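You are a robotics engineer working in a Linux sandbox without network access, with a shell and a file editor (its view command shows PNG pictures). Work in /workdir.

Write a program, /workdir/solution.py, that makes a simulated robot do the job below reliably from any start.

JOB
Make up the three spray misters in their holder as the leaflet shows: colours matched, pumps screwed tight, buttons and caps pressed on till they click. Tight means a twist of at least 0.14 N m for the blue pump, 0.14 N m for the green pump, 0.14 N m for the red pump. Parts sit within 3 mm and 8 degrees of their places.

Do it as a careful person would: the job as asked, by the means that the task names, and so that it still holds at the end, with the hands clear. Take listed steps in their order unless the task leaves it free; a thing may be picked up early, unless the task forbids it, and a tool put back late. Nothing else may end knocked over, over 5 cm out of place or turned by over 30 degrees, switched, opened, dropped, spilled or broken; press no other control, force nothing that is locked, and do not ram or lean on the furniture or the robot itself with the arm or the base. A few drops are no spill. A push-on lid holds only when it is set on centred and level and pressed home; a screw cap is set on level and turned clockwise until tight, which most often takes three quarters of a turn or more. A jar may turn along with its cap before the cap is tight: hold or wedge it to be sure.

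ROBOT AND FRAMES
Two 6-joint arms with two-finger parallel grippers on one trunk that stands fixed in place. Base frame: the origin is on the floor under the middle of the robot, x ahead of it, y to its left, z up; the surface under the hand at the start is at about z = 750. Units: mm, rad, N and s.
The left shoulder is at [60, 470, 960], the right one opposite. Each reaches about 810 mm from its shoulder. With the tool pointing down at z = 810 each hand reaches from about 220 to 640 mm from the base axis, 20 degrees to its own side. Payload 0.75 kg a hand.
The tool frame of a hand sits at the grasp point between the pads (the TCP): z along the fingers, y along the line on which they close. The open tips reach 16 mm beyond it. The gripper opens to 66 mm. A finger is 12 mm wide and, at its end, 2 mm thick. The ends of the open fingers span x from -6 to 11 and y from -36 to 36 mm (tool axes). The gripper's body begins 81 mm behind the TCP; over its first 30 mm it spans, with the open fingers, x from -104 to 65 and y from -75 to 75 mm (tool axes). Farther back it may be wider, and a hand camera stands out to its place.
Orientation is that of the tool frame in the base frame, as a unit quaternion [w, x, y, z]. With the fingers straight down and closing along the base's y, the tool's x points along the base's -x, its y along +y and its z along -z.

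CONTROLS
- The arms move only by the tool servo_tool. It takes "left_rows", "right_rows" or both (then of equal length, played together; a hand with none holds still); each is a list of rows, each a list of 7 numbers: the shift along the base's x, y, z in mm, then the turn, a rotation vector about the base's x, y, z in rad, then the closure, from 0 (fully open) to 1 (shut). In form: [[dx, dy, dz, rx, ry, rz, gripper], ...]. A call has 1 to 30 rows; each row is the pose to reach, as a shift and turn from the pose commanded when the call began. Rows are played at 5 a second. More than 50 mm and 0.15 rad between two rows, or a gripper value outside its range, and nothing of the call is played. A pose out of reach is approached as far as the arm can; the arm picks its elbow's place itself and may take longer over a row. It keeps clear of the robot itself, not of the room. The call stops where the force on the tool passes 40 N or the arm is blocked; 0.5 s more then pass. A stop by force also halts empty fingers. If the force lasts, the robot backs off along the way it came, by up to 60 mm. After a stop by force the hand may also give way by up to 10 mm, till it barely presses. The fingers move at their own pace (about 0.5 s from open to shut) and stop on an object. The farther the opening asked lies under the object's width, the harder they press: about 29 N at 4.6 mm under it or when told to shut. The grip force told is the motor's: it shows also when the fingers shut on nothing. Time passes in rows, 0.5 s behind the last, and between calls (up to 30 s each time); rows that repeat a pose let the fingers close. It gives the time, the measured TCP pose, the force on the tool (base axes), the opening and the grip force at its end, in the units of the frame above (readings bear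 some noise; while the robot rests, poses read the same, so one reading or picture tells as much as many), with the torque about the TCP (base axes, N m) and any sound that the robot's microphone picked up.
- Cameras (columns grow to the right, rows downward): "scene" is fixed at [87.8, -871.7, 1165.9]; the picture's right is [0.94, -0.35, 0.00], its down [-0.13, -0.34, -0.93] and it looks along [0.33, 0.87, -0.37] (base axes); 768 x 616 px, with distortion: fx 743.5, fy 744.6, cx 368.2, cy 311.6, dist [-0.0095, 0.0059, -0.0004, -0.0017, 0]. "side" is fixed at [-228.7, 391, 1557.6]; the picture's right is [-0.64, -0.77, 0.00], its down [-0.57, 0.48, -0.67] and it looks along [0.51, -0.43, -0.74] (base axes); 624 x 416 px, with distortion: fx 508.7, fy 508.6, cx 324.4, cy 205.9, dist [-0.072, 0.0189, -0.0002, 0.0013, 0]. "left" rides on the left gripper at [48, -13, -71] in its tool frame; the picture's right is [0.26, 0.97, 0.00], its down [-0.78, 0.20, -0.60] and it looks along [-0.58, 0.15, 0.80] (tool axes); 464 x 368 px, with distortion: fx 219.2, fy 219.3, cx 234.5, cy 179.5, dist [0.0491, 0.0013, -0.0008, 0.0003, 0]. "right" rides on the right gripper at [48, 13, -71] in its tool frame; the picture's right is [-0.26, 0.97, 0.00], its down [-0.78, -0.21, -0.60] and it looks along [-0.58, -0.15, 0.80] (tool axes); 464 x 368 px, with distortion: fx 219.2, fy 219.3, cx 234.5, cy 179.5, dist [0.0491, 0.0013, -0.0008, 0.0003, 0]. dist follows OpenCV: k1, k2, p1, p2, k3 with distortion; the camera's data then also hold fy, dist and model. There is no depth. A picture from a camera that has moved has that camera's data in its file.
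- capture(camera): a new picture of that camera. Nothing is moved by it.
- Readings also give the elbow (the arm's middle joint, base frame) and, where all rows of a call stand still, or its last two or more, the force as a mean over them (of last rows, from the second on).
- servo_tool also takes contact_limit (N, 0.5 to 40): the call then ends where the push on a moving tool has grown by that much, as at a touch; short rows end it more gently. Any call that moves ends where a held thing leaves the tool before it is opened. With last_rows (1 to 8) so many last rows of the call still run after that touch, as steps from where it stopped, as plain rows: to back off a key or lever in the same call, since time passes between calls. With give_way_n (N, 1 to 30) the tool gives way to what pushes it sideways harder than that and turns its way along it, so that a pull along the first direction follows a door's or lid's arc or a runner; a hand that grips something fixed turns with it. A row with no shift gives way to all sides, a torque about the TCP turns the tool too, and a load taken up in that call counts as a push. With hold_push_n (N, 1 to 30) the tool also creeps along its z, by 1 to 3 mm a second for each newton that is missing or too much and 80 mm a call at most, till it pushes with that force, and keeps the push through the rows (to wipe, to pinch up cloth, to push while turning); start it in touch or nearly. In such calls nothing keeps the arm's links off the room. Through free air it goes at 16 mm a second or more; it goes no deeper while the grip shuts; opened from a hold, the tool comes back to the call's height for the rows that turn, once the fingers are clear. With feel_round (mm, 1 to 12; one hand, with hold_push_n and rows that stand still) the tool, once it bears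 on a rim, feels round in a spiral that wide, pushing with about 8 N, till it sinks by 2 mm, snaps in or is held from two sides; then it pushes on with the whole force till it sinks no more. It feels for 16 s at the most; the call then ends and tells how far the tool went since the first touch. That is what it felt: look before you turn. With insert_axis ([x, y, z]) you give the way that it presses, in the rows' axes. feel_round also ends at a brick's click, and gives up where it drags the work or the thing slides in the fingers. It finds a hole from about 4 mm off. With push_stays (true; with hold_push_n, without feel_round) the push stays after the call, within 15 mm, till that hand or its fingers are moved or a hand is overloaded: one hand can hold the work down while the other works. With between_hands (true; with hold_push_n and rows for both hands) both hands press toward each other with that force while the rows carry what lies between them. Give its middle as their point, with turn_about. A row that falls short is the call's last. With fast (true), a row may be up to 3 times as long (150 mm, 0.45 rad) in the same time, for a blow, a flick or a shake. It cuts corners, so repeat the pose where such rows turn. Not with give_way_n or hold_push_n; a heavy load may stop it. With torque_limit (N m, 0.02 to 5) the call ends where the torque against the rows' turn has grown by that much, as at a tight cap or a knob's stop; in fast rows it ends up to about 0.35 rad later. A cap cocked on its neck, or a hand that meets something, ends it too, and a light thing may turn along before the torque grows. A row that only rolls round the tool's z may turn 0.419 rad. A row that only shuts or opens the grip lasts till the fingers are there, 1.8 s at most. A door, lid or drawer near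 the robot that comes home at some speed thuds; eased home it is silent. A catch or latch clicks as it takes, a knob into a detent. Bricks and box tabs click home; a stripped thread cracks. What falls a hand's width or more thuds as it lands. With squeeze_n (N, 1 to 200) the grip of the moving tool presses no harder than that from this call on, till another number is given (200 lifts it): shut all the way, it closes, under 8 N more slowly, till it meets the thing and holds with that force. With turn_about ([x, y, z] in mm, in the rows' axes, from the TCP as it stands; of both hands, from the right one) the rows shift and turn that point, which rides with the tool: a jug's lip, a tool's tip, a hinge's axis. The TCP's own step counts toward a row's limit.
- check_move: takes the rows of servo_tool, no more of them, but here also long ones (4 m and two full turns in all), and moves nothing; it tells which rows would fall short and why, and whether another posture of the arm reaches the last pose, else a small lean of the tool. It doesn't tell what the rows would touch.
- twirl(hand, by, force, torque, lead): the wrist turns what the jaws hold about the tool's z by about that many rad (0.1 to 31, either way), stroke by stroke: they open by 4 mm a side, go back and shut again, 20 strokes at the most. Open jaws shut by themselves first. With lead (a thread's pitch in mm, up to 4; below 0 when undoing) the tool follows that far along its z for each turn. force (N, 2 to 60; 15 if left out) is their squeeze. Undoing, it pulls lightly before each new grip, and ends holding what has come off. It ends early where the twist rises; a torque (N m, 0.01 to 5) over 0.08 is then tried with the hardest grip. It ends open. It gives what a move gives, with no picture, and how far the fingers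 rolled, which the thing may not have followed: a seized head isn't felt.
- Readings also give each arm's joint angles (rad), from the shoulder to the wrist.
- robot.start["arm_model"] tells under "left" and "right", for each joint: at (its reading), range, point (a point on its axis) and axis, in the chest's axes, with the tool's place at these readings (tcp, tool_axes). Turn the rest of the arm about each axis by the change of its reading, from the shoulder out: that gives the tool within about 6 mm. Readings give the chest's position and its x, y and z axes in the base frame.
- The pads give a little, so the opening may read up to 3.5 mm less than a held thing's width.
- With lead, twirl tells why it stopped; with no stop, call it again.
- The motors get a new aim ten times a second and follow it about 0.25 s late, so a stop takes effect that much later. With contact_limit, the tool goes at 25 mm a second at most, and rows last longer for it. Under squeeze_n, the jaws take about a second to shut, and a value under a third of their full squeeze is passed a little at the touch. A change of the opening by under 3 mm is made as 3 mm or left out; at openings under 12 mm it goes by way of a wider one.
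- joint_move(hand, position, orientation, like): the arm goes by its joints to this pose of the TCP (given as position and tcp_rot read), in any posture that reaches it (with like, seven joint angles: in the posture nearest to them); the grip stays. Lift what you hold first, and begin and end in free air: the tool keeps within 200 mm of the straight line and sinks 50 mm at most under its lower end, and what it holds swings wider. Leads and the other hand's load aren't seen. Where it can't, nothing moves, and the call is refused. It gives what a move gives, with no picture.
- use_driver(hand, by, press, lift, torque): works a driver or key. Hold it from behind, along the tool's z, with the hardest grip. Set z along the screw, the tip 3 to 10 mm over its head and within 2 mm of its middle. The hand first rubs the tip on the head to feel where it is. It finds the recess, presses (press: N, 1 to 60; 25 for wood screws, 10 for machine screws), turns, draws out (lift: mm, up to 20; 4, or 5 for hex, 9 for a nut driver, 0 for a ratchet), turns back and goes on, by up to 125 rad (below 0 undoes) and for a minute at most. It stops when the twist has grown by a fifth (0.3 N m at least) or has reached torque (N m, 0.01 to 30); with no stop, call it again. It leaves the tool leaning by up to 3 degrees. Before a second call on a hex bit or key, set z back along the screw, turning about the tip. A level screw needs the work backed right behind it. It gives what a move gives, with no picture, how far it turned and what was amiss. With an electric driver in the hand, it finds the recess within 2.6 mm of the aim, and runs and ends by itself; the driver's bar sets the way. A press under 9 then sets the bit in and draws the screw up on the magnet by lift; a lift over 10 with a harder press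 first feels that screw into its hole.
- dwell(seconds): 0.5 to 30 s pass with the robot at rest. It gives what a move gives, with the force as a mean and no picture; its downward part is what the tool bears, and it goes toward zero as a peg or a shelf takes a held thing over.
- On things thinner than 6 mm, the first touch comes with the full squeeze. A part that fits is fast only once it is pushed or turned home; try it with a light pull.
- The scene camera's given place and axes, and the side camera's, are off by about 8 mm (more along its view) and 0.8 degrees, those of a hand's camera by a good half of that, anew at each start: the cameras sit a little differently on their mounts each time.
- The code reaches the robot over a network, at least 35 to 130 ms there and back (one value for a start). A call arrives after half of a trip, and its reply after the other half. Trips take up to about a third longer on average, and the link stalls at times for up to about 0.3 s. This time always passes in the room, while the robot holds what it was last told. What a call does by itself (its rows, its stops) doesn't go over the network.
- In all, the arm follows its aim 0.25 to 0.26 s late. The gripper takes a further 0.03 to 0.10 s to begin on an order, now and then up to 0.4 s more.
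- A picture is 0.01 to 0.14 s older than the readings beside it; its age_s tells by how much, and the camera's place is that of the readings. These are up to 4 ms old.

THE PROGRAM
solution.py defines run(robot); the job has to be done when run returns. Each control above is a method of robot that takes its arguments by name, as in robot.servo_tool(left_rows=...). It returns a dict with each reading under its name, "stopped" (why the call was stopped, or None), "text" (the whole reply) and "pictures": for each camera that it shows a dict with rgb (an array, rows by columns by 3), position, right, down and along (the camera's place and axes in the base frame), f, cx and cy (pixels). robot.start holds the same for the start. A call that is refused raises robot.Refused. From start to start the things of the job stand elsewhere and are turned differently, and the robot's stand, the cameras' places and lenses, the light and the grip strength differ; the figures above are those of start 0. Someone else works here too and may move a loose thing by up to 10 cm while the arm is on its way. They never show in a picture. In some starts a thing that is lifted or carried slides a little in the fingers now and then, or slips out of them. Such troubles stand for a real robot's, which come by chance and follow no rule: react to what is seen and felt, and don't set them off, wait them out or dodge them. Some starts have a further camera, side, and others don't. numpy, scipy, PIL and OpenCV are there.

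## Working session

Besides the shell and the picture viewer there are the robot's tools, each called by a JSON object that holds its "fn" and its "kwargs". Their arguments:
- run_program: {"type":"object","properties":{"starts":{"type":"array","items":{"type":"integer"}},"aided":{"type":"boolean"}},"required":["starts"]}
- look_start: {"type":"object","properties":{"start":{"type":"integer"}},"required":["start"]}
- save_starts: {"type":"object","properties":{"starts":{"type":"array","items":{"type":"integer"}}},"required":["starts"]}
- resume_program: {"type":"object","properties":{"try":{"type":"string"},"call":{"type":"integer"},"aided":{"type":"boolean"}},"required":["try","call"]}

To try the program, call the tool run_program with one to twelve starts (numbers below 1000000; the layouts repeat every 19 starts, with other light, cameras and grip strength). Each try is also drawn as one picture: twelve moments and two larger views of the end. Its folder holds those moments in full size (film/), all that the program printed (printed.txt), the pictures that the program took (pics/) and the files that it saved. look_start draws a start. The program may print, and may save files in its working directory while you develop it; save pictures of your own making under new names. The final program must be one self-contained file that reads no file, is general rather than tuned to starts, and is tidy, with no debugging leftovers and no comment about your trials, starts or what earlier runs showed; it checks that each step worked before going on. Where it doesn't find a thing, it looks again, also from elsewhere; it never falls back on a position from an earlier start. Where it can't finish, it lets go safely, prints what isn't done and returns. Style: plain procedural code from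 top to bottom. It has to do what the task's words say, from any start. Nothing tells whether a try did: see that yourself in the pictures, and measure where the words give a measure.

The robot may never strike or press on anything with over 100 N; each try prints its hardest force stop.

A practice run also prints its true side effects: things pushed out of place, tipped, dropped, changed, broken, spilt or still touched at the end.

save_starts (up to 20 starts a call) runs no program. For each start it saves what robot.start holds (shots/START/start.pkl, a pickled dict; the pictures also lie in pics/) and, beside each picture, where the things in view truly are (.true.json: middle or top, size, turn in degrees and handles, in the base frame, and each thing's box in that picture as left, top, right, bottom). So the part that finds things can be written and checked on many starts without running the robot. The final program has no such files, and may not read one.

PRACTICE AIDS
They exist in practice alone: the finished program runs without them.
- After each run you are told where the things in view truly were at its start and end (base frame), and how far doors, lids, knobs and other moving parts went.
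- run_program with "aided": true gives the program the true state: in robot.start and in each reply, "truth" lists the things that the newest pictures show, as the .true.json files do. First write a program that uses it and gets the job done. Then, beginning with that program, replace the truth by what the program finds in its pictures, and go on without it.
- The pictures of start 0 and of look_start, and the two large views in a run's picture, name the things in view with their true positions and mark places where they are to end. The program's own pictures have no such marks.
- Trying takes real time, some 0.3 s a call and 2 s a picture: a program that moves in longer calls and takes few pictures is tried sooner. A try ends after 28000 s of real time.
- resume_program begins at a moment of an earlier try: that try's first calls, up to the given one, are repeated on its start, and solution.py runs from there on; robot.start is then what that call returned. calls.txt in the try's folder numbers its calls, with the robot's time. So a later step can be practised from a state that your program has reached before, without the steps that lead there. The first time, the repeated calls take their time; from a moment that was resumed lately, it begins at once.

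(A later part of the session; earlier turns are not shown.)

```bash
cd /workdir && grep -h -e TEXT -e STOPPED runs/019_start*/log.txt | grep -v "torque grew" | cut -c1-250; awk -F'[][]' '$2>=22 && $2<=75' runs/019_start33/log.txt | cut -c1-170 | grep -v "  step"; sed -n 40,48p runs/019_start33/calls.txt
```

```text
[1025] STOPPED servo_tool stopped in row 1 (right hand): the force on the tool passed its limit at 40 N (the readings are from after the stop); the commanded pose is now the measured one | t: 1261.9 stops so far: 1, the hardest at 40 N stopped in row
[46] TEXT servo_tool t: 67.7 right hand out of reach, approached as far as the arm can: row 1 (row 1: the arm can't take that pose from this posture; short by 0.0 mm and 0.087 rad)
[46] TEXT servo_tool t: 62.9 left hand out of reach, approached as far as the arm can: row 1 (row 1: the arm can't take that pose from this posture; short by 0.0 mm and 0.122 rad)
[91] TEXT servo_tool t: 110.0 left hand out of reach, approached as far as the arm can: row 1 (row 1: the arm is stretched; short by 9.0 mm and 0.0 rad)
[480] TEXT servo_tool t: 545.8 right hand out of reach, approached as far as the arm can: row 1 (row 1: the arm is stretched; short by 10.0 mm and 0.0 rad)
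[586] STOPPED servo_tool stopped in row 3 (right hand): the held thing left the tool; the commanded pose is now the measured one | t: 666.0 stopped in row 3 (right hand): the held thing left the tool; the commanded pose is now the measured one
[867] TEXT servo_tool t: 1030.5 left hand out of reach, approached as far as the arm can: row 4 (row 4: the arm is stretched; short by 3.0 mm and 0.052 rad)
[1052] TEXT servo_tool t: 1304.6 right hand out of reach, approached as far as the arm can: row 1 (row 1: the arm can't take that pose from this posture; short by 5.0 mm and 0.0 rad)
[22] FOUND hol[413,-100]12/0 pumR[434,-458]6/0 pumB[426,-387]7/0 pumG[443,-530]2/0 tub[490,-451]2/0 tub[482,-389]3/0 tub[497,-512]2/0 but[377,-393]2/0 but[384,-454]2/0 ca
[22] CHECKPOINT survey
[22] DRAG right [ 413.2  -99.7 -100.8] [ 393.2 -129.7  -83.6] 4 4 [266.   20.8] [-3.  37.8 36. ]
[25] look r [ 446.5 -105.3  840.5] hol:0.81 botB:0.83 
[26] look r [ 446.5 -105.3  840.4] hol:0.80 botB:0.84 
[30] look r [ 450.3 -102.6  816.9] hol:0.70 botB:0.90 
[32] look r [ 449.2 -106.7  803.3] hol:0.71 botB:0.97 
[42] DRAGGING 25.0 [ 413.  -100.1 -100.8] to [ 403.2 -119.7  -89.3] [-3.6 -3.3  3.7] [-0.2  1.6 -2.5] 0.7132352941176471 ([409.0, -101.0, 767.0], -101.0, 0, [750.0, 784.0
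[44] look r [ 444.5 -110.5  785. ] hol:0.33 
[46] TEXT servo_tool t: 67.7 right hand out of reach, approached as far as the arm can: row 1 (row 1: the arm can't take that pose from this posture; short by 0.0 mm and 
[46] SETBACK holder the arm has fallen short
[48] DRAG right [ 406.4 -111.2  -93.5] [ 396.4 -131.2  -82. ] 3 3 [203.1  18.3] [-3.  37.8 36. ]
[50] look r [ 440.4 -116.9  839.7] hol:0.17 botB:0.83 rinG:0.74 
[50] DRAG right [ 407.  -107.8 -100. ] [ 397.  -127.8  -82.8] 4 4 [236.1  28.4] [-3.  37.8 36. ]
[52] look r [ 440.8 -115.7  843.9] hol:0.78 botB:0.89 
[53] look r [ 440.8 -115.8  843.8] hol:0.78 botB:0.88 
[56] look r [ 443.7 -111.9  820.7] hol:0.72 botB:0.95 
[60] look r [ 447.1 -110.4  802.5] hol:0.69 botB:1.00 
[67] DRAGGING 25.0 [ 407.1 -107.8 -100.1] to [ 407.  -117.8  -88.6] [-3.7 -3.8  3.1] [ 2.6  7.5 -1.9] 0.688 ([403.0, -107.0, 767.0], -101.0, 0, [750.0, 784.0])
[69] look r [ 444.1 -112.6  784.8] hol:0.36 botB:0.89 
[73] look r [ 438.6 -124.1  835.1] hol:0.18 botB:0.94 rinG:0.81 
[73] HOLDER [ 407.2 -107.8 -100. ] ([403.0, -107.0, 767.0], -101.0, 0, [750.0, 784.0])
[73] CHECKPOINT bottle0
40 60.7 s servo_tool
41 61.7 s servo_tool
42 63.1 s servo_tool
43 64.7 s servo_tool
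44 64.7 s capture
45 65.8 s servo_tool
46 67.7 s servo_tool
47 69.0 s servo_tool
48 71.2 s servo_tool
```

```bash
cd /workdir && for s in 24 25 26 31 51; do echo == $s; grep -e DRAG -e HOLDER -e "CHECKPOINT return" -e "SETBACK holder" runs/019_start$s/log.txt | sed 's/, 767.0\]/]/; s/, \[750.0, 784.0\])//; s/DRAGGING//; s/\(0\.[0-9][0-9]\)[0-9]* (/\1 (/' | cut -c1-160 | awk '/return/{f=1} f' | head -24; done
```

```text
== 24
[1296] CHECKPOINT return
== 25
[1381] CHECKPOINT return
== 26
[1592] CHECKPOINT return
[1592] DRAG right [ 402.1 -132.2  -69.8] [ 442.1 -122.2  -81.3] 5 5 [214.   0.] [-3.  5. 98.]
[1617]  34.3 [ 402.1 -132.3  -69.8] to [ 422.1 -132.2  -75.6] [1.4 1.2 5.8] [-0.8 -0.1 -3.8] 0.96 ([395.0, -125.0], -69.0, 0
[1619]  34.3 [ 404.  -130.5  -71.4] to [ 422.1 -132.2  -75.6] [-15.6 -12.5   9.8] [15.  -2.4 -2. ] None ([395.0, -125.0], -69.0, 0
[1621]  34.3 [ 417.4 -125.6  -74.7] to [ 442.1 -122.2  -81.3] [-13.5  -7.8   3.1] [19.  -9.2  0.2] 0.81 ([409.0, -118.0], -74.0, 0
[1623]  34.3 [ 437.5 -118.   -79.7] to [ 442.1 -122.2  -81.3] [-14.9  -6.5   2. ] [ 23.6 -15.8   2.1] 0.96 ([429.0, -110.0], -79.0, 0
[1627] HOLDER [ 437.  -118.6  -79.7] ([429.0, -110.0], -79.0, 0
== 31
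[1310] CHECKPOINT return
[1310] DRAG right [339.3 -67.4  72.9] [439.3 -17.4  67.2] 10 12 [429.5   0. ] [ 3.  5. 98.]
[1334]  34.6 [339.3 -67.4  72.9] to [349.3 -47.4  67.2] [-2.5 -2.3  3.5] [ 0.9 -0.2 -6.1] 0.98 ([341.0, -68.0], 73.0, 0
[1336]  35.1 [344.5 -57.   69.4] to [359.3 -37.4  67.2] [-11.1 -18.1  12.6] [ 5.   7.2 -6.7] None ([341.0, -68.0], 73.0, 0
[1338]  37.3 [358.  -33.3  70.9] to [379.3 -17.4  67.2] [-14.3 -21.8  18.7] [ 5.5  5.6 -9.3] 0.57 ([353.0, -52.0], 71.0, 0
[1340]  37.3 [375.4 -12.   68. ] to [399.3 -17.4  67.2] [-13.5 -20.   14.8] [  9.7   0.3 -10.8] None ([368.0, -33.0], 68.0, 0
[1342]  37.3 [380.8  -6.9  67.9] to [399.3 -17.4  67.2] [-18.2 -18.4  16. ] [ 27.2 -11.6 -10.6] None ([373.0, -29.0], 68.0, 0
[1348] HOLDER [372.  -25.8  67.7] ([373.0, -29.0], 68.0, 0
[1348] DRAG right [372.  -25.8  67.7] [442.  -15.8  67.7] 6 8 [295.1   0. ] [ 3.  5. 98.]
[1372]  34.6 [371.5 -27.3  67.7] to [392.  -15.8  67.7] [-2.2 -4.4  3. ] [-0.1 -0.3 -4.4] 0.85 ([373.0, -29.0], 68.0, 0
[1374]  34.6 [379.5 -11.2  68.1] to [402.  -15.8  67.7] [-11.  -11.8   4. ] [11.4 -4.1 -3.7] None ([373.0, -29.0], 68.0, 0
[1376]  34.4 [384.1  -4.2  68.5] to [402.  -15.8  67.7] [-8.7 -1.8  8.7] [ 29.5 -16.1  -3.1] None ([373.0, -29.0], 68.0, 0
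[1380] HOLDER [375.7 -18.5  67.6] ([373.0, -29.0], 68.0, 0
[1380] DRAG right [375.7 -18.5  67.6] [435.7  -8.5  67.6] 6 7 [280.8   0. ] [ 3.  5. 98.]
[1406]  0.0 [371.5 -27.4  67.6] to [395.7 -18.5  67.6] [-2.2 -0.9  7.7] [ 4.3 -2.6 -5. ] 0.83 ([373.0, -29.0], 68.0, 0
[1410] HOLDER [371.5 -27.6  67.7] ([373.0, -29.0], 68.0, 0
== 51
[1370] CHECKPOINT return
[1370] DRAG left [ 346.2    3.7 -123.1] [ 456.2   93.7 -111.7] 13 13 [518.7   0. ] [ 3.  5. 98.]
[1399]  34.5 [ 346.2    3.8 -123.1] to [ 356.2   23.7 -123.1] [ 3.  -5.2  7.8] [-0.3  1.5 -5.9] 0.77 ([344.0, 0.0], -123.0, 0
[1401]  34.3 [ 345.4    5.  -123.6] to [ 356.2   23.7 -123.1] [  7.6 -17.9   2.6] [11.  15.9 -4.4] 0.69 ([344.0, 1.0], -123.0, 1, [748.0, 786.0])
[1403]  34.3 [ 344.4   18.6 -123.9] to [ 366.2   33.7 -123.1] [  5.  -18.2   2.2] [19.4 20.1 -3.6] 0.66 ([343.0, 15.0], -123.0, 0, [749.0, 785.0])
[1405]  34.5 [ 346.7   23.  -124.3] to [ 366.2   33.7 -123.1] [ -3.1 -12.5   1.9] [36.3 31.5 -2.8] 0.65 ([345.0, 19.0], -124.0, 0
[1409] HOLDER [ 346.9   24.2 -123.6] ([345.0, 19.0], -124.0, 0
[1409] DRAG left [ 346.9   24.2 -123.6] [ 456.9   94.2 -112.2] 12 12 [483.8   0. ] [ 3.  5. 98.]
[1437]  34.5 [ 346.8   24.2 -123.6] to [ 366.9   44.2 -123.6] [ 3.7 -4.2  8.8] [ 0.   1.2 -6.7] 0.78 ([345.0, 19.0], -124.0, 0
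[1439]  34.5 [ 346.9   23.8 -124.1] to [ 366.9   44.2 -123.6] [  2.  -12.5   4.7] [19.4 19.3 -4.7] 0.79 ([345.0, 19.0], -124.0, 0
[1441]  34.5 [ 349.6   30.1 -124.6] to [ 366.9   44.2 -123.6] [ -1.9 -12.9  -1. ] [32.3 30.6 -4.2] 0.84 ([347.0, 25.0], -124.0, 0
[1445] HOLDER [ 349.3   30.8 -124.3] ([347.0, 25.0], -124.0, 0
[1445] DRAG left [ 349.3   30.8 -124.3] [ 459.3   90.8 -112.9] 12 12 [467.9   0. ] [ 3.  5. 98.]
[1473]  34.5 [ 349.3   30.7 -124.4] to [ 369.3   50.8 -124.3] [ 0.5 -1.   4.5] [ 0.  -0.4 -6. ] 0.81 ([347.0, 25.0], -124.0, 0
[1475]  34.5 [ 349.4   30.3 -124.8] to [ 369.3   50.8 -124.3] [  3.3 -13.3   3.4] [19.3 18.2 -4.2] 0.81 ([347.0, 25.0], -124.0, 0
[1477]  34.5 [ 351.    33.6 -125.1] to [ 369.3   50.8 -124.3] [ -0.1 -17.8   3.4] [33.3 32.3 -3.6] 0.75 ([348.0, 28.0], -125.0, 0
[1481] HOLDER [ 350.7   34.1 -124.8] ([349.0, 28.0], -125.0, 0
[1481] DRAG left [ 350.7   34.1 -124.8] [ 460.7   84.1 -113.4] 12 12 [459.5   0. ] [ 3.  5. 98.]
[1508]  34.5 [ 350.8   33.9 -124.9] to [ 370.7   44.1 -124.8] [ 2.8 -3.5  8.3] [ 0.1  0.  -7.4] 0.8 ([349.0, 28.0], -125.0, 0
[1510]  34.5 [ 351.3   34.  -125.1] to [ 370.7   44.1 -124.8] [-7.4  3.4  1.4] [16.9 10.7 -5.2] 0.91 ([349.0, 28.0], -125.0, 0
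[1512]  34.3 [ 352.5   35.3 -125.6] to [ 370.7   44.1 -124.8] [-12.8   6.4   1.1] [33.7 21.2 -3.5] None ([349.0, 28.0], -125.0, 0
[1516] HOLDER [ 351.2   34.1 -125. ] ([349.0, 28.0], -125.0, 0
```

```bash
cd /workdir && grep -e DRAG -e HOLDER -e TRUTH -e SETBACK -e plan -e LOWERED -e SEATED -e PIVOT runs/019_start20/log.txt | sed 's/, 767.0\]/]/; s/, \[750.0, 784.0\])//; s/DRAGGING//; s/\(0\.[0-9][0-9]\)[0-9]* (/\1 (/' | cut -c1-150 | awk 'NR<=22 || /pum/ || f; /plan pumR/{f=1}' | head -70; echo; grep -h "TRUTH bottle holder" runs/01*/log.txt
```

```text
[22] DRAG left [440.4  23.4 102.1] [370.4 -26.6 119.3] 8 8 [369.7   0. ] [-3.  37.8 36. ]
[39]  25.0 [440.2  22.4 101.8] to [420.4  23.4 102.1] [-5.   8.1  2.5] [ 1.1 -4.3 -1. ] 0.74 ([434.0, 24.0], 102.0, 0
[41]  25.1 [436.   25.4 102.1] to [420.4  23.4 102.1] [ 12.3 -11.8   1.1] [-13.9  -6.8  -0.1] 0.75 ([430.0, 27.0], 102.0, 0
[43]  25.1 [426.6  30.3 102.4] to [410.4  13.4 102.1] [10.7 -7.1  0.3] [-20.5 -12.6   1.3] 0.67 ([421.0, 32.0], 103.0, 0
[45]  25.1 [416.   29.7 104.4] to [400.4   3.4 102.1] [-0.1 13.3  1.8] [-27.4 -26.3   2.9] 0.67 ([410.0, 31.0], 105.0, 0
[49] HOLDER [408.5  25.4 104.1] ([402.0, 27.0], 104.0, 0
[49] DRAG left [408.5  25.4 104.1] [358.5 -24.6 115.6] 6 6 [106.1   0. ] [-3.  37.8 36. ]
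[66]  25.0 [408.1  26.1 104.2] to [388.5   5.4 104.1] [ 1.4 -2.8  4.7] [ 1.8 -3.4 -0.1] 0.76 ([402.0, 27.0], 104.0, 0
[68]  25.0 [407.8  26.  104.2] to [388.5   5.4 104.1] [-5.2 18.3  6.6] [-17.8 -23.5   0.7] 0.67 ([402.0, 27.0], 104.0, 0
[72] HOLDER [405.   25.1 104.7] ([399.0, 26.0], 105.0, 0
[72] plan botB 0 left [-24.6   0. ]
[114] LOWERED botB -0.3 [ 1.4 -0.4  3. ] [0. 0.] 2.4
[117] TRUTH blue bottle [368. 121. 845.] 1 -> [368. 122. 822.] 0
[117] plan botB 2 left [-48.  22.]
[164] LOWERED botB 1.2 [ 6.8 -9.7  9.3] [0. 0.] 4.0
[169] TRUTH blue bottle [416. -72. 844.] 2 -> [420. -71. 822.] 0
[169] SEATED botB 0.6 1.5 ([420.0, -71.0, 822.0], -77.0, 0, [762.0, 882.0])
[169] plan botG 1 left [-5.1  0. ]
[211] LOWERED botG 0.5 [ 4.4 -5.2  1. ] [0. 0.] 0.9
[214] TRUTH green bottle [394.  24. 845.] 2 -> [394.  25. 822.] 0
[214] SEATED botG 0.9 0.5 ([394.0, 25.0, 822.0], -74.0, 0, [762.0, 882.0])
[214] plan botR 0 left [-15.5   0. ]
[651] plan pumR 0 right [366.1  28. ]
[676] PIVOT pumR 0.5555555555555556 0.6827597526797717 [-0.7  0.  -0.2  0.3 -7.8 -1. ]
[683] LOWERED pumR 18.5 [0.4 0.3 9.9] [0. 0.] 4.9
[705] LOWERED pumR 15.9 [4.2 6.6 8.1] [0. 0.] 2.4
[725] LOWERED pumR 15.4 [ 0.9 -0.1 10.4] [0.9 0. ] 1.6
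[749] LOWERED pumR 15.2 [ 0.  -2.5  9.1] [-0.9  0. ] 0.6
[770] LOWERED pumR 1.2 [1.9 3.8 1. ] [0.  0.8] 0.4
[780] SETBACK red pump it is not to be seen on its seat
[817] plan pumR 0 left [45.4 16. ]
[822] SETBACK red pump it is not where it was
[865] SETBACK red pump it is not to be found
[898] plan pumR 0 left [45.2 16. ]
[902] SETBACK red pump it is not where it was
[945] SETBACK red pump it is not to be found
[989] SETBACK red pump it is not to be found
[1033] SETBACK red pump it is not to be found

[3767] TRUTH bottle holder [321.  51. 767.] 0 -> [322.  66. 767.] 0
```

```bash
cd /workdir; wc -l src/*; cat build.sh; cat src/a_geo.py src/b_est.py
```

```text
  105 src/a_geo.py
  133 src/b_est.py
  223 src/c_vis.py
  243 src/d_look.py
  195 src/e_move.py
  154 src/f_survey.py
  344 src/g_ops.py
  159 src/h_holder.py
  163 src/i_job.py
 1719 total
#!/bin/bash
# usage: build.sh [dev-main]
cd /workdir
if [ -z "$1" ]; then cat src/[a-z]_*.py > solution.py; else cat src/[a-z]_*.py dev/common.py dev/$1.py > solution.py; fi
python -c "import ast;ast.parse(open('/workdir/solution.py').read())"
"""Makes up three spray misters in their holder, guided by the two hand cameras.

Units are mm, rad and N; a pose is a 4 x 4 matrix. Every part is drawn about its upright z axis from its foot.
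"""
import re
from types import SimpleNamespace as Record

import cv2
import numpy as np
from scipy.sparse import coo_matrix, csgraph
from scipy.spatial.transform import Rotation

RED, GREEN, BLUE, GREY, EITHER = range(5)
COLOURS = {RED: 'red', GREEN: 'green', BLUE: 'blue'}
UP = np.array([0., 0., 1.])
TABLE, TRAY = 750., 753.8

HOLDER_SIZE, POCKET_SIZE, LABEL_SIZE = (310., 100., 34.), (51.2, 41.4), (72., 20.)
POCKET_X, POCKET_Y, LABEL_Y = {BLUE: -100., GREEN: 0., RED: 100.}, 5., -34.
BOTTLE_HALF, BOTTLE_CORNER, SLEEVE = (24.1, 19.1), 6.7, (7.8, 78.3)

# The round bodies of each part as (radius, foot, top, chamfer at the top), and its bore.
DRUMS = dict(bottle=[(11.9, 94., 120., 0.)], ring=[(17.5, 0., 9.5, .7)],
             tube=[(2.1, 0., 96., 0.), (7.4, 96., 112.5, 0.), (11.5, 112.5, 114.5, 0.)],
             pump=[(15., 0., 19., 1.3), (9.9, 19., 26.8, .3), (2., 26.8, 36.7, 0.)],
             button=[(7., 0., 14.5, .3)], cap=[(11., 0., 29., 0.)])
BORE = dict(bottle=9.15, ring=12.75, tube=6.25)

# The inner face of a finger in the tool frame: its two tip corners, the ways of its edges from there, the pad's middle.
TIP_A, TIP_B = np.array([7.98, .75, 16.8]), np.array([-1.92, .4, 15.8])
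EDGE_A, EDGE_B = np.array([.197, .45, -1.]), np.array([-.35, .094, -1.])
PAD = np.array([3., 0., 10.])
OPEN = 66.


class Setback(Exception):
    """A step has not worked."""


# ---------------------------------------------------------------- poses

def rot(w):
    return cv2.Rodrigues(np.asarray(w, float))[0]


def rotvec(R):
    return Rotation.from_matrix(R).as_rotvec()


def pose(p=(0, 0, 0), R=np.eye(3)):
    T = np.eye(4)
    T[:3, :3], T[:3, 3] = R, p
    return T


def inv(T):
    return pose(-T[:3, :3].T @ T[:3, 3], T[:3, :3].T)


def apply(T, points):
    return np.asarray(points, float) @ T[:3, :3].T + T[:3, 3]


def nudged(T, step):
    return pose(T[:3, 3] + step[:3], rot(step[3:]) @ T[:3, :3])


def between(A, B):
    """The step that takes pose A to pose B."""
    return np.r_[B[:3, 3] - A[:3, 3], rotvec(B[:3, :3] @ A[:3, :3].T)]


def raised(T, height):
    return pose(T[:3, 3] + height * UP, T[:3, :3])


def unit(v):
    return v / np.maximum(np.linalg.norm(v, axis=-1, keepdims=True), 1e-12)


def heading(v):
    return np.arctan2(v[1], v[0])


def wrapped(angle, period=2 * np.pi):
    return (angle + period / 2) % period - period / 2


def carried(lever):
    """Turns a small step of a frame into the step of a frame fixed to it at this lever."""
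    A = np.eye(6)
    A[:3, 3:] = np.cross(np.eye(3), lever).T
    return A


def both(R):
    return np.kron(np.eye(2), R)


def hand_pose(pad, azimuth, tilt=0.):
    """The tool with its pads at this point, closing level, its fingers leaning by tilt toward the azimuth."""
    R = rot(azimuth * UP) @ rot([0, np.pi - tilt, 0])
    return pose(np.asarray(pad, float) - R @ PAD, R)


# ---------------------------------------------------------------- what is known of arms and things
# One Kalman filter holds the errors of both arms' readings and the poses of all things.

JOINTS = [0, 1, 3, 4, 5, 6]
# Joint offsets, joint sag, shift and lean of the shoulder, offset of the tool, and a rest that changes with posture.
ARM_ERRORS = np.r_[[.04] * 6, [.03] * 4, [8.] * 3, [.01] * 2, [1.5] * 3, [.005] * 3, [.6] * 3, [.002] * 3]
POSTURE = slice(21, 27)
WRIST, LEAST_ELBOW = np.array([0., 0., -200.]), .4


def add_states(world, spread):
    n = len(world.cov)
    world.cov = np.pad(world.cov, (0, len(spread)))
    world.cov[n:, n:] = np.diag(np.square(spread))
    return slice(n, n + len(spread))


def new_hand(world, name):
    start = world.robot.start
    model, lens = start['arm_model'][name], start['pictures'][name]
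    chest = np.array(start['chest position'])
    tool = pose(model['tcp'] + chest, Rotation.from_matrix(np.transpose(model['tool_axes'])).as_matrix())
    axes = Rotation.from_matrix(np.transpose([lens['right'], lens['down'], lens['along']])).as_matrix()
    hand = Record(kind='hand', parent=None, name=name, tool=tool, at=np.array(model['at'])[JOINTS], range=np.array(model['range'])[JOINTS],
                  axes=unit(np.array(model['axis'])[JOINTS]), points=np.array(model['point'])[JOINTS] + chest,
                  error=np.zeros(len(ARM_ERRORS)), states=add_states(world, ARM_ERRORS), lens=lens,
                  mount=inv(tool) @ pose(lens['position'], axes), closure=0., gap=OPEN, held=None,
                  sent=tool, sag=np.zeros(6), way=0., rub=0., parked=False)
    hand.q, hand.shoulder, hand.range[2, 0] = hand.at, hand.points[1], LEAST_ELBOW
    hand.span = np.linalg.norm(apply(chain(hand, hand.range[:, 0])[0], WRIST) - hand.shoulder)
    return hand


def chain(hand, q):
    """The tool's pose as the robot reads it at these joint angles, and its Jacobian."""
    T, axes, points = np.eye(4), [], []
    for axis, point, angle in zip(hand.axes, hand.points, q - hand.at):
        axes.append(T[:3, :3] @ axis)
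        points.append(apply(T, point))
        R = rot(axis * angle)
        T = T @ pose(point - R @ point, R)
    T = T @ hand.tool
    return T, np.vstack([np.cross(axes, T[:3, 3] - points).T, np.transpose(axes)])


def true_chain(hand, q):
    """The tool's true pose at these readings, and how it changes with the arm's errors."""
    e = hand.error
    load = chain(hand, q)[1][2, 1:5] / 500
    T, J = chain(hand, q + e[:6] + np.r_[0, e[6:10] * load, 0])
    lean = rot([e[13], e[14], 0])
    tool = e[15:21] + e[POSTURE]
    T = pose(hand.shoulder + e[10:13] - lean @ hand.shoulder, lean) @ T @ pose(tool[:3], rot(tool[3:]))
    return T, np.hstack([J, J[:, 1:5] * load, carried(T[:3, 3] - hand.shoulder)[:, :5], both(T[:3, :3]), both(T[:3, :3])])


def take_readings(world, hand, reply):
    angles = np.array(reply[hand.name + '_joint angles'])[JOINTS]
    w, x, y, z = reply[hand.name + '_tcp_rot']
    T, J = chain(hand, angles)
    miss = between(T, pose(reply[hand.name + '_position'], Rotation.from_quat([x, y, z, w]).as_matrix()))
    weight = 1 / np.r_[[.08] * 3, [8e-4] * 3] ** 2
    q = angles + np.linalg.solve(J.T * weight @ J + np.eye(6) / 5e-4 ** 2, J.T * weight @ miss)
    kept = np.exp(-np.linalg.norm(q - hand.q) / 1.5)
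    rest = np.arange(len(world.cov))[hand.states][POSTURE]
    hand.error[POSTURE] *= kept
    world.cov[rest] *= kept
    world.cov[:, rest] *= kept
    world.cov[rest, rest] += (1 - kept ** 2) * ARM_ERRORS[POSTURE] ** 2
    hand.q, hand.gap, hand.force = q, reply[hand.name + '_finger_gap'], np.array(reply[hand.name + '_ft_force'])


def new_thing(world, kind, colour, T, spread, parent=None):
    """A thing lies at T in its parent's frame: the room, the holder, a bottle or a hand."""
    thing = Record(kind=kind, colour=colour, T=T, parent=parent, support=None, hits=0, misses=0, home=None, clicked=False)
    spare = world.spare.pop() if world.spare else None
    thing.states = spare or add_states(world, spread)
    reset(world, thing, T, spread, parent)
    world.things.append(thing)
    return thing


def forget(world, thing):
    world.things[:] = [t for t in world.things if t is not thing]
    world.spare.append(thing.states)


def reset(world, thing, T, spread, parent):
    thing.T, thing.parent = T, parent
    world.cov[thing.states] = world.cov[:, thing.states] = 0
    loosen(world, thing, spread)


def loosen(world, thing, spread):
    world.cov[thing.states, thing.states] += np.diag(np.square(spread))


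def locate(world, thing):
    """A thing's pose in the room, and how it changes with the filter's states."""
    F = np.zeros((6, len(world.cov)))
    if thing is None:
        return np.eye(4), F
    if thing.kind == 'hand':
        T, F[:, thing.states] = true_chain(thing, thing.q)
        return T, F
    base, F = locate(world, thing.parent)
    T = base @ thing.T
    F = carried(T[:3, 3] - base[:3, 3]) @ F
    F[:, thing.states] += both(base[:3, :3])
    return T, F


def place_of(thing):
    if thing is None:
        return np.eye(4)
    return true_chain(thing, thing.q)[0] if thing.kind == 'hand' else place_of(thing.parent) @ thing.T


def correct(world, change):
    for hand in world.hands:
        hand.error += change[hand.states]
    for thing in world.things:
        thing.T = nudged(thing.T, change[thing.states])


def stand_upright(world, thing, height):
    """Tells the filter that a thing stands upright at this height in its parent."""
    states = np.arange(thing.states.start + 2, thing.states.start + 5)
    gain = world.cov[:, states] @ np.linalg.inv(world.cov[np.ix_(states, states)] + np.diag(np.square([.3, .003, .003])))
    world.cov = world.cov - gain @ world.cov[states]
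    correct(world, gain @ [height - thing.T[2, 3], *np.cross(thing.T[:3, 2], UP)[:2]])
```

```bash
cd /workdir; cat src/e_move.py src/h_holder.py
```

```text
# ---------------------------------------------------------------- moving the arms

SAFE_HEIGHT = 945.


def solve_joints(hand, T, q, model=true_chain):
    for _ in range(25):
        now, J = model(hand, q)
        change = np.linalg.solve(J[:, :6].T @ J[:, :6] + 1e-6 * np.eye(6), J[:, :6].T @ between(now, T))
        q = q + change * min(1, .4 / max(np.abs(change).max(), 1e-9))
        if np.abs(change).max() < 2e-5:
            return q
    return None


def joints_for(hand, T, margin=.1):
    """The readings at which the tool truly has pose T, or None where that is out of reach or near a joint's end."""
    def bearings(tool):
        arm = heading(apply(tool, WRIST) - hand.shoulder)
        return np.array([arm, wrapped(heading(tool[:3, 1]) - np.pi / 2 - arm)])

    q = np.array([0, .6, 1.2, 0, 1.2, 0])
    q[[0, 5]] = hand.at[[0, 5]] + np.sign(hand.axes[[0, 5], 2]) * (bearings(T) - bearings(hand.tool))
    q = solve_joints(hand, T, q) if np.linalg.norm(apply(T, WRIST) - hand.shoulder) < hand.span + 25 else None
    if q is None or (q < hand.range[:, 0] + margin * np.array([1, 1, 1.1, 1, 1, 1])).any() \
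            or (q > hand.range[:, 1] - margin * np.array([1, .4, 1, 1, 1, 1])).any():
        return None
    return q


def within_reach(hand, T):
    """T, drawn level toward the shoulder as far as needed."""
    inward = unit((hand.shoulder - apply(T, WRIST)) * [1, 1, 0])
    for distance in np.arange(0, 400, 6.):
        near = nudged(T, np.r_[distance * inward, 0, 0, 0])
        if joints_for(hand, near) is not None:
            return near
    return place_of(hand)


def listen(world, reply):
    world.clicks += bool(re.search(r'heard:.*(snap|click)', reply['text']))
    return reply


def after_call(world, reply):
    world.reply = listen(world, reply)
    for hand in world.hands:
        take_readings(world, hand, reply)
    return reply


def play_of(hand, q):
    """How far friction lets each joint stay behind its command."""
    return np.array([.003, 2.7e-5 * abs(chain(hand, q)[1][2, 1]), .003, .002, .003, .002])


def check_hold(world, hand):
    part = hand.held
    if part is not None and hand.gap < GRIP_WIDTH[part.kind] - 7:
        hand.held = None
        lose_track(world, part, 'it has left the fingers', place_of(hand) @ part.T)


def lose_track(world, part, why, last=None):
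    world.hint = (place_of(part) if last is None else last)[:3, 3]
    forget(world, part)
    raise Setback(why)


def line(A, B, shift=25., turn=.2):
    step = between(A, B)
    count = int(max(np.linalg.norm(step[:3]) / shift, np.linalg.norm(step[3:]) / turn)) + 1
    return [nudged(A, step * k / count) for k in range(1, count + 1)]


def bent(hand, T):
    """The command T, drawn in where it would stretch the arm."""
    arm = apply(T, WRIST) - hand.shoulder
    share = np.sqrt(max(hand.span ** 2 - arm[2] ** 2, 0)) / np.hypot(*arm[:2])
    return nudged(T, np.r_[arm[:2] * min(0, share - 1), 0, 0, 0, 0])


def send(world, hand, poses, **options):
    """Commands these poses, one a row, with more rows where two lie far apart."""
    hand.parked = False
    poses = [bent(hand, T) for T in poses]
    poses = [T for A, B in zip([hand.sent] + poses, poses) for T in line(A, B, 48., .145)]
    for first in range(0, len(poses), 30):
        batch = poses[first:first + 30]
        rows = np.round([[*between(hand.sent, T), hand.closure] for T in batch], 5).tolist()
        reply = after_call(world, world.robot.servo_tool(**{hand.name + '_rows': rows}, **options))
        short = 'out of reach' in reply['text']
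        hand.sent = chain(hand, hand.q)[0] if reply['stopped'] else chain(hand, hand.q + hand.sag)[0] if short else batch[-1]
        check_hold(world, hand)
        if reply['stopped'] or short:
            raise Setback(reply['stopped'] or 'the arm has fallen short')


def lag_of(hand):
    aim = solve_joints(hand, hand.sent, hand.q, chain)
    return np.zeros(6) if aim is None else aim - hand.q


def follow(world, hand, path):
    """Runs through joint readings, each joint commanded beyond its aim by the lag it has when it moves that way."""
    before, last, lag, way = hand.q, hand.q, lag_of(hand), np.zeros(6)
    poses = []
    for q in path:
        moves = np.abs(q - last) > 1e-3
        way, last = np.where(moves, np.sign(q - last), way), np.where(moves, q, last)
        lag = np.where(moves, hand.sag + way * play_of(hand, q), lag)
        poses.append(chain(hand, np.clip(q + lag, hand.range[:, 0] + .01, hand.range[:, 1] - .005))[0])
    send(world, hand, poses + poses[-1:])
    lag, play = lag_of(hand), play_of(hand, hand.q)
    hand.sag += .6 * np.where(np.abs(hand.q - before) > .02, np.clip(lag - way * play - hand.sag, -.015, .015), 0)
    hand.way = way[0] or hand.way


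def paced(hand, corners, speed):
    """Rows along straight lines in joint space, starting and ending gently."""
    corners = np.array([hand.q, *corners])
    fine = np.vstack([np.linspace(a, b, 3 + int(np.abs(b - a).max() / .08))[:-1] for a, b in zip(corners, corners[1:])] + [corners[-1]])
    poses = [chain(hand, q)[0] for q in fine]
    steps = np.array([between(a, b) for a, b in zip(poses, poses[1:])])
    along = np.r_[0, np.cumsum(np.maximum(np.linalg.norm(steps[:, :3], axis=1) / speed, np.linalg.norm(steps[:, 3:], axis=1) / .11))]
    marks = [0.]
    while marks[-1] < along[-1] - 1e-9:
        marks.append(min(along[-1], marks[-1] + min(1, .4 + .5 * marks[-1], .25 + .45 * (along[-1] - marks[-1]))))
    return np.transpose([np.interp(marks[1:] or [0.], along, joint) for joint in fine.T])


def joints_along(hand, poses):
    return [joints_for(hand, T if joints_for(hand, T, .05) is not None else within_reach(hand, T), .05) for T in poses]


def move(world, hand, T, speed=20.):
    """Goes straight to T."""
    corners = [q for q in joints_along(hand, line(place_of(hand), T)) if q is not None]
    follow(world, hand, paced(hand, corners, speed))


def limited(v, most):
    return v * min(1, most / max(np.linalg.norm(v), 1e-9))


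def step(world, hand, miss, rise, turn, lever):
    """One short shift up or down that also works off a level miss. While the lifting joints keep their way, they obey closely."""
    outward = apply(place_of(hand), PAD) - hand.shoulder
    across = unit(np.cross(hand.axes[0], outward))
    miss, turn = limited(miss * [1, 1, 0], 15), limited(turn, .08)
    aside = miss @ across
    along = miss - aside * across
    shift = along * (.45 if np.linalg.norm(along) < 1 else .75) + rise * UP - np.cross(turn, lever)
    if abs(aside) > .35:
        slack = 0 if np.sign(aside) == hand.way else .003 * np.hypot(*outward[:2])
        hand.way = np.sign(aside)
        shift += (.8 * aside + hand.way * slack) * across
    send(world, hand, [nudged(hand.sent, np.r_[shift, turn])] * 2)


def haul(world, hand, T):
    """Goes a short way to T against a steady drag: the command keeps its lead."""
    lag, corners = lag_of(hand), [q for q in joints_along(hand, [T]) if q is not None]
    poses = [chain(hand, q + lag)[0] for q in paced(hand, corners, 8.)]
    send(world, hand, poses + poses[-1:])


def travel(world, hand, T):
    """Goes to T over the top of everything on the table, once the other hand is out of the way."""
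    for other in world.hands:
        if other is not hand and not other.parked:
            park(world, other)
    fly(world, hand, T)


def fly(world, hand, T):
    here, hand.rub = place_of(hand), 9.
    hang = 16. if hand.held is None else here[2, 3] - place_of(hand.held)[2, 3]
    height = (SAFE_HEIGHT if hang < 60 else SAFE_HEIGHT - 45) + hang
    high_here, high_there = (raised(A, max(0, height - A[2, 3])) for A in (here, T))
    poses = line(here, high_here) + [high_there] + line(high_there, T)
    follow(world, hand, paced(hand, [q for q in joints_along(hand, poses) if q is not None], 36.))


def park(world, hand):
    fly(world, hand, hand_pose([280, hand.shoulder[1] * .95, 1030], 0.))
    hand.parked = True


def set_fingers(world, hand, gap, squeeze=200.):
    hand.closure = float(np.clip(1 - gap / OPEN, 0, 1))
    send(world, hand, [hand.sent] * (3 if squeeze == 200 else 7), squeeze_n=squeeze)


# ---------------------------------------------------------------- dragging the holder

# A place of the holder is its x, y and turn. These are the changes of place among which a way is sought.
DRAGS = np.stack(np.meshgrid(np.arange(-240, 241, 10.), np.arange(-180, 181, 10.), np.arange(-16, 17) / 10, indexing='ij'), -1)
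DRAG_SCALE = np.array([1., 1., 160.])


def holder_place(world):
    T = place_of(world.holder)
    return np.array([*T[:2, 3], heading(T[:3, 0])])


def holder_pose(place):
    return pose([*place[:2], TABLE], rot(place[2] * UP))


def free_table(world):
    """How far each point of the grid is from anything that lies on the table, and where the table's front edge is."""
    shades = np.sort(np.nan_to_num(world.shades, nan=-1.), 0)
    count = (shades >= 0).sum(0)
    shade = np.take_along_axis(shades, (len(shades) - 1 - count // 3)[None], 0)[0]
    edge = np.percentile(GRID[(cv2.blur(shade, (3, 1))[:, 40:-40] > 128).argmax(0), 0, 0], 30)
    beside = (np.abs(apply(inv(holder_pose(world.first_place)), GRID)[..., :2]) - np.divide(HOLDER_SIZE[:2], 2)).max(-1)
    free = (shade > 128) | (beside < 10) | (beside < 18) & (count < 3) | (GRID[..., 0] < edge + 10)
    free = cv2.morphologyEx(free.astype(np.uint8), cv2.MORPH_CLOSE, np.ones((5, 5), np.uint8)) > 0
    free &= (GRID[..., 0] < GRID[beside < 12, 0].max()) & (GRID[..., 0] > 150)
    outside, inside = (5 * cv2.distanceTransform(cells.astype(np.uint8), cv2.DIST_L2, 5) for cells in (free, ~free))
    return outside - inside, edge


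def spread_out(places, points):
    """Points of the holder's frame on the table, for each of many places."""
    c, s = np.cos(places[:, 2:]), np.sin(places[:, 2:])
    return np.stack([places[:, :1] + c * points[:, 0] - s * points[:, 1], places[:, 1:2] + s * points[:, 0] + c * points[:, 1]], -1)


def pockets_at(places):
    return spread_out(places, np.array([(x, POCKET_Y) for x in POCKET_X.values()]))


def strays(world, places):
    """How far each place is from where the holder stood at first, as a share of what is allowed."""
    change = places - world.first_place
    return np.maximum(np.hypot(*change.T[:2]) / 50, np.abs(wrapped(change[:, 2])) / np.radians(30))


def cost_for_work(world, places):
    """How awkward the work is with the holder at each place; under 100 it is easy enough."""
    spans = {hand.name: np.linalg.norm(pockets_at(places) - hand.shoulder[:2], axis=-1) for hand in world.hands}
    bottler, topper = (spans[nearest_hand(world, world.trays[kind]).name] for kind in ('bottle', 'pump'))
    limits = [(np.minimum(*spans.values()).max(1), 540, 566, 2.5), (topper.max(1), 590, 675, .6), (bottler.min(1), 600, 640, 2.)]
    return sum(weight * np.maximum(span - easy, 0) + 100 * (span > most) for span, easy, most, weight in limits)


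def cost_for_leaving(world, places):
    return 150 * np.maximum(strays(world, places) - .45, 0) + 100 * (strays(world, places) > .85)


def plan_way(world, cost):
    """The places by which the holder best goes to one of lower cost, keeping clear of what lies on the table."""
    places = DRAGS.reshape(-1, 3) + holder_place(world)
    room, edge = free_table(world)
    rim = np.vstack(rectangle(np.zeros(3), HOLDER_SIZE[:2], 1, GREY, 12.))[:, :2]
    gaps = np.vstack([sample(room, (spread_out(some, rim) - GRID[0, 0, :2])[..., ::-1] / 5) for some in np.array_split(places, 8)])
    risk = (np.maximum(15 - gaps, 0) ** 2).sum(1) / 100 + np.maximum(edge + 40 - places[:, 0], 0) / 3
    index, start = np.arange(len(places)).reshape(DRAGS.shape[:3]), len(places) // 2
    inner, links = index[1:-1, 1:-1, 1:-1].ravel(), []
    for other in index[:3, :3, :3].ravel() - index[1, 1, 1]:
        a = inner[risk[inner + other] < risk[start] + 4]
        length = np.linalg.norm((places[start + other] - places[start]) * DRAG_SCALE)
        links.append([length * (1 + 2 * risk[a + other]), a, a + other])
    weight, a, b = np.hstack(links)
    spent, before = csgraph.dijkstra(coo_matrix((weight, (a.astype(int), b.astype(int))), (len(places),) * 2), indices=start, return_predecessors=True)
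    overhang = np.maximum(edge + 45 - pockets_at(places)[..., 0].min(1), 0)
    total = cost(world, places) + .05 * spent + 3 * np.minimum(risk, 30) + 3 * overhang + 40 * (strays(world, places) > .75)
    way = [total.argmin()]
    while way[-1] != start:
        way.append(before[way[-1]])
    return places[way[::-1]] if total[way[0]] < total[start] - 30 else places[:0]


def holder_grips(world):
    """The tool's poses in the holder's frame and their widths: on a bottle, or on the wall behind an empty pocket."""
    for colour in GREEN, BLUE, RED:
        filled = any(abs(t.T[0, 3] - POCKET_X[colour]) < 30 for t in known(world, 'bottle') if t.parent is world.holder)
        y, z, width = (POCKET_Y, 88., 38.) if filled else (37.8, 26., 24.4)
        for azimuth in HALF_TURNS:
            yield hand_pose([POCKET_X[colour], y, z], azimuth), width


def plan_hold(world, way):
    """The hand and grip that take the holder farthest along this way, and how many of its places that is."""
    but, best = [t for t in world.things if root_of(t) is world.holder], (1.5, None)
    for grip, width in holder_grips(world):
        for hand in world.hands:
            count = 0
            for place in way:
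                T = holder_pose(place) @ grip
                if abs(swivel_of(hand, T)) > 2.3 or not list(usable(world, hand, [T], 40., width + 24, but)):
                    break
                count += 1
            score = count - abs(swivel_of(hand, holder_pose(way[0]) @ grip)) / 9 - (count > 2) * count * abs(grip[0, 3]) / 170
            best = max(best, (score, (hand, grip, width, count)), key=lambda option: option[0])
    return best[1]


def drag(world, hand, grip, width, way):
    """Drags the holder a short stretch at a time, and lets go where it does not follow."""
    holder = world.holder
    load = [t for t in world.things if root_of(t) is holder]

    def goal():
        return place_of(holder) @ grip

    view = view_from(world, hand, raised(goal(), 60 if width < 30 else 105))
    if not any(map(seen, load)):
        return find_holder(world, view)
    hand.closure = 1 - (width + 24) / OPEN
    if lower(world, hand, goal, PAD, looks=[90, 60, 35, 18], watch=load, longest=8.) > 5:
        raise Setback('something is in the way of the hand')
    set_fingers(world, hand, 0)
    for _ in range(len(way) + 6):
        gaps = np.linalg.norm((way - holder_place(world)) * DRAG_SCALE, axis=1)
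        aim, lead = way[min(gaps.argmin() + 2, len(way) - 1)], between(chain(hand, hand.q)[0], hand.sent)
        D('DRAGGING', hand.gap, holder_place(world) * [1, 1, 57.3], 'to', aim * [1, 1, 57.3], hand.force, lead[:3], holder.support, true_of('holder', np.zeros(3)))
        if gaps[-1] < 9 or gaps.min() > 35 or abs(hand.gap - width) > 6 or np.hypot(*lead[:2]) > 28:
            break
        held = inv(place_of(holder)) @ place_of(hand)
        level = pose([*held[:2, 3], grip[2, 3] + 1], rot(wrapped(heading(held[:3, 1]) - heading(grip[:3, 1])) * UP) @ grip[:3, :3])
        haul(world, hand, holder_pose(aim) @ level)
        now = place_of(hand) @ inv(held)
        reset(world, holder, holder_pose([*now[:2, 3], heading(now[:3, 0])]), [3., 3., 0, 0, 0, .05], None)
        view = look(world, hand)
        if holder.support is not None and not (seen(holder) or spot_holder(world, view)):
            break
    move(world, hand, place_of(hand))
    set_fingers(world, hand, min(OPEN, hand.gap + 20))
    move(world, hand, raised(place_of(hand), 60 if width < 30 else 100), 12.)
    loosen(world, holder, SLID_ON_TOP)
    find_holder(world, look(world, hand))
    D('HOLDER', holder_place(world) * [1, 1, 57.3], true_of('holder', np.zeros(3)))


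def shift_holder(world, cost):
    """Drags the holder, where need be, till its place costs little or no longer gets better."""
    costs = [np.inf, np.inf]
    for _ in range(6):
        costs.append(cost(world, holder_place(world)[None])[0])
        way = plan_way(world, cost) if 100 <= costs[-1] < costs[-3] - 10 else []
        hold = plan_hold(world, way) if len(way) else None
        if hold is None:
            break
        hand, grip, width, count = hold
        D('DRAG', hand.name, way[0] * [1, 1, 57.3], way[-1] * [1, 1, 57.3], count, len(way), cost(world, way[[0, -1]]), grip[:3, 3])
        world.dragged = True
        drag(world, hand, grip, width, way[:count])
    world.settled = holder_place(world)
```

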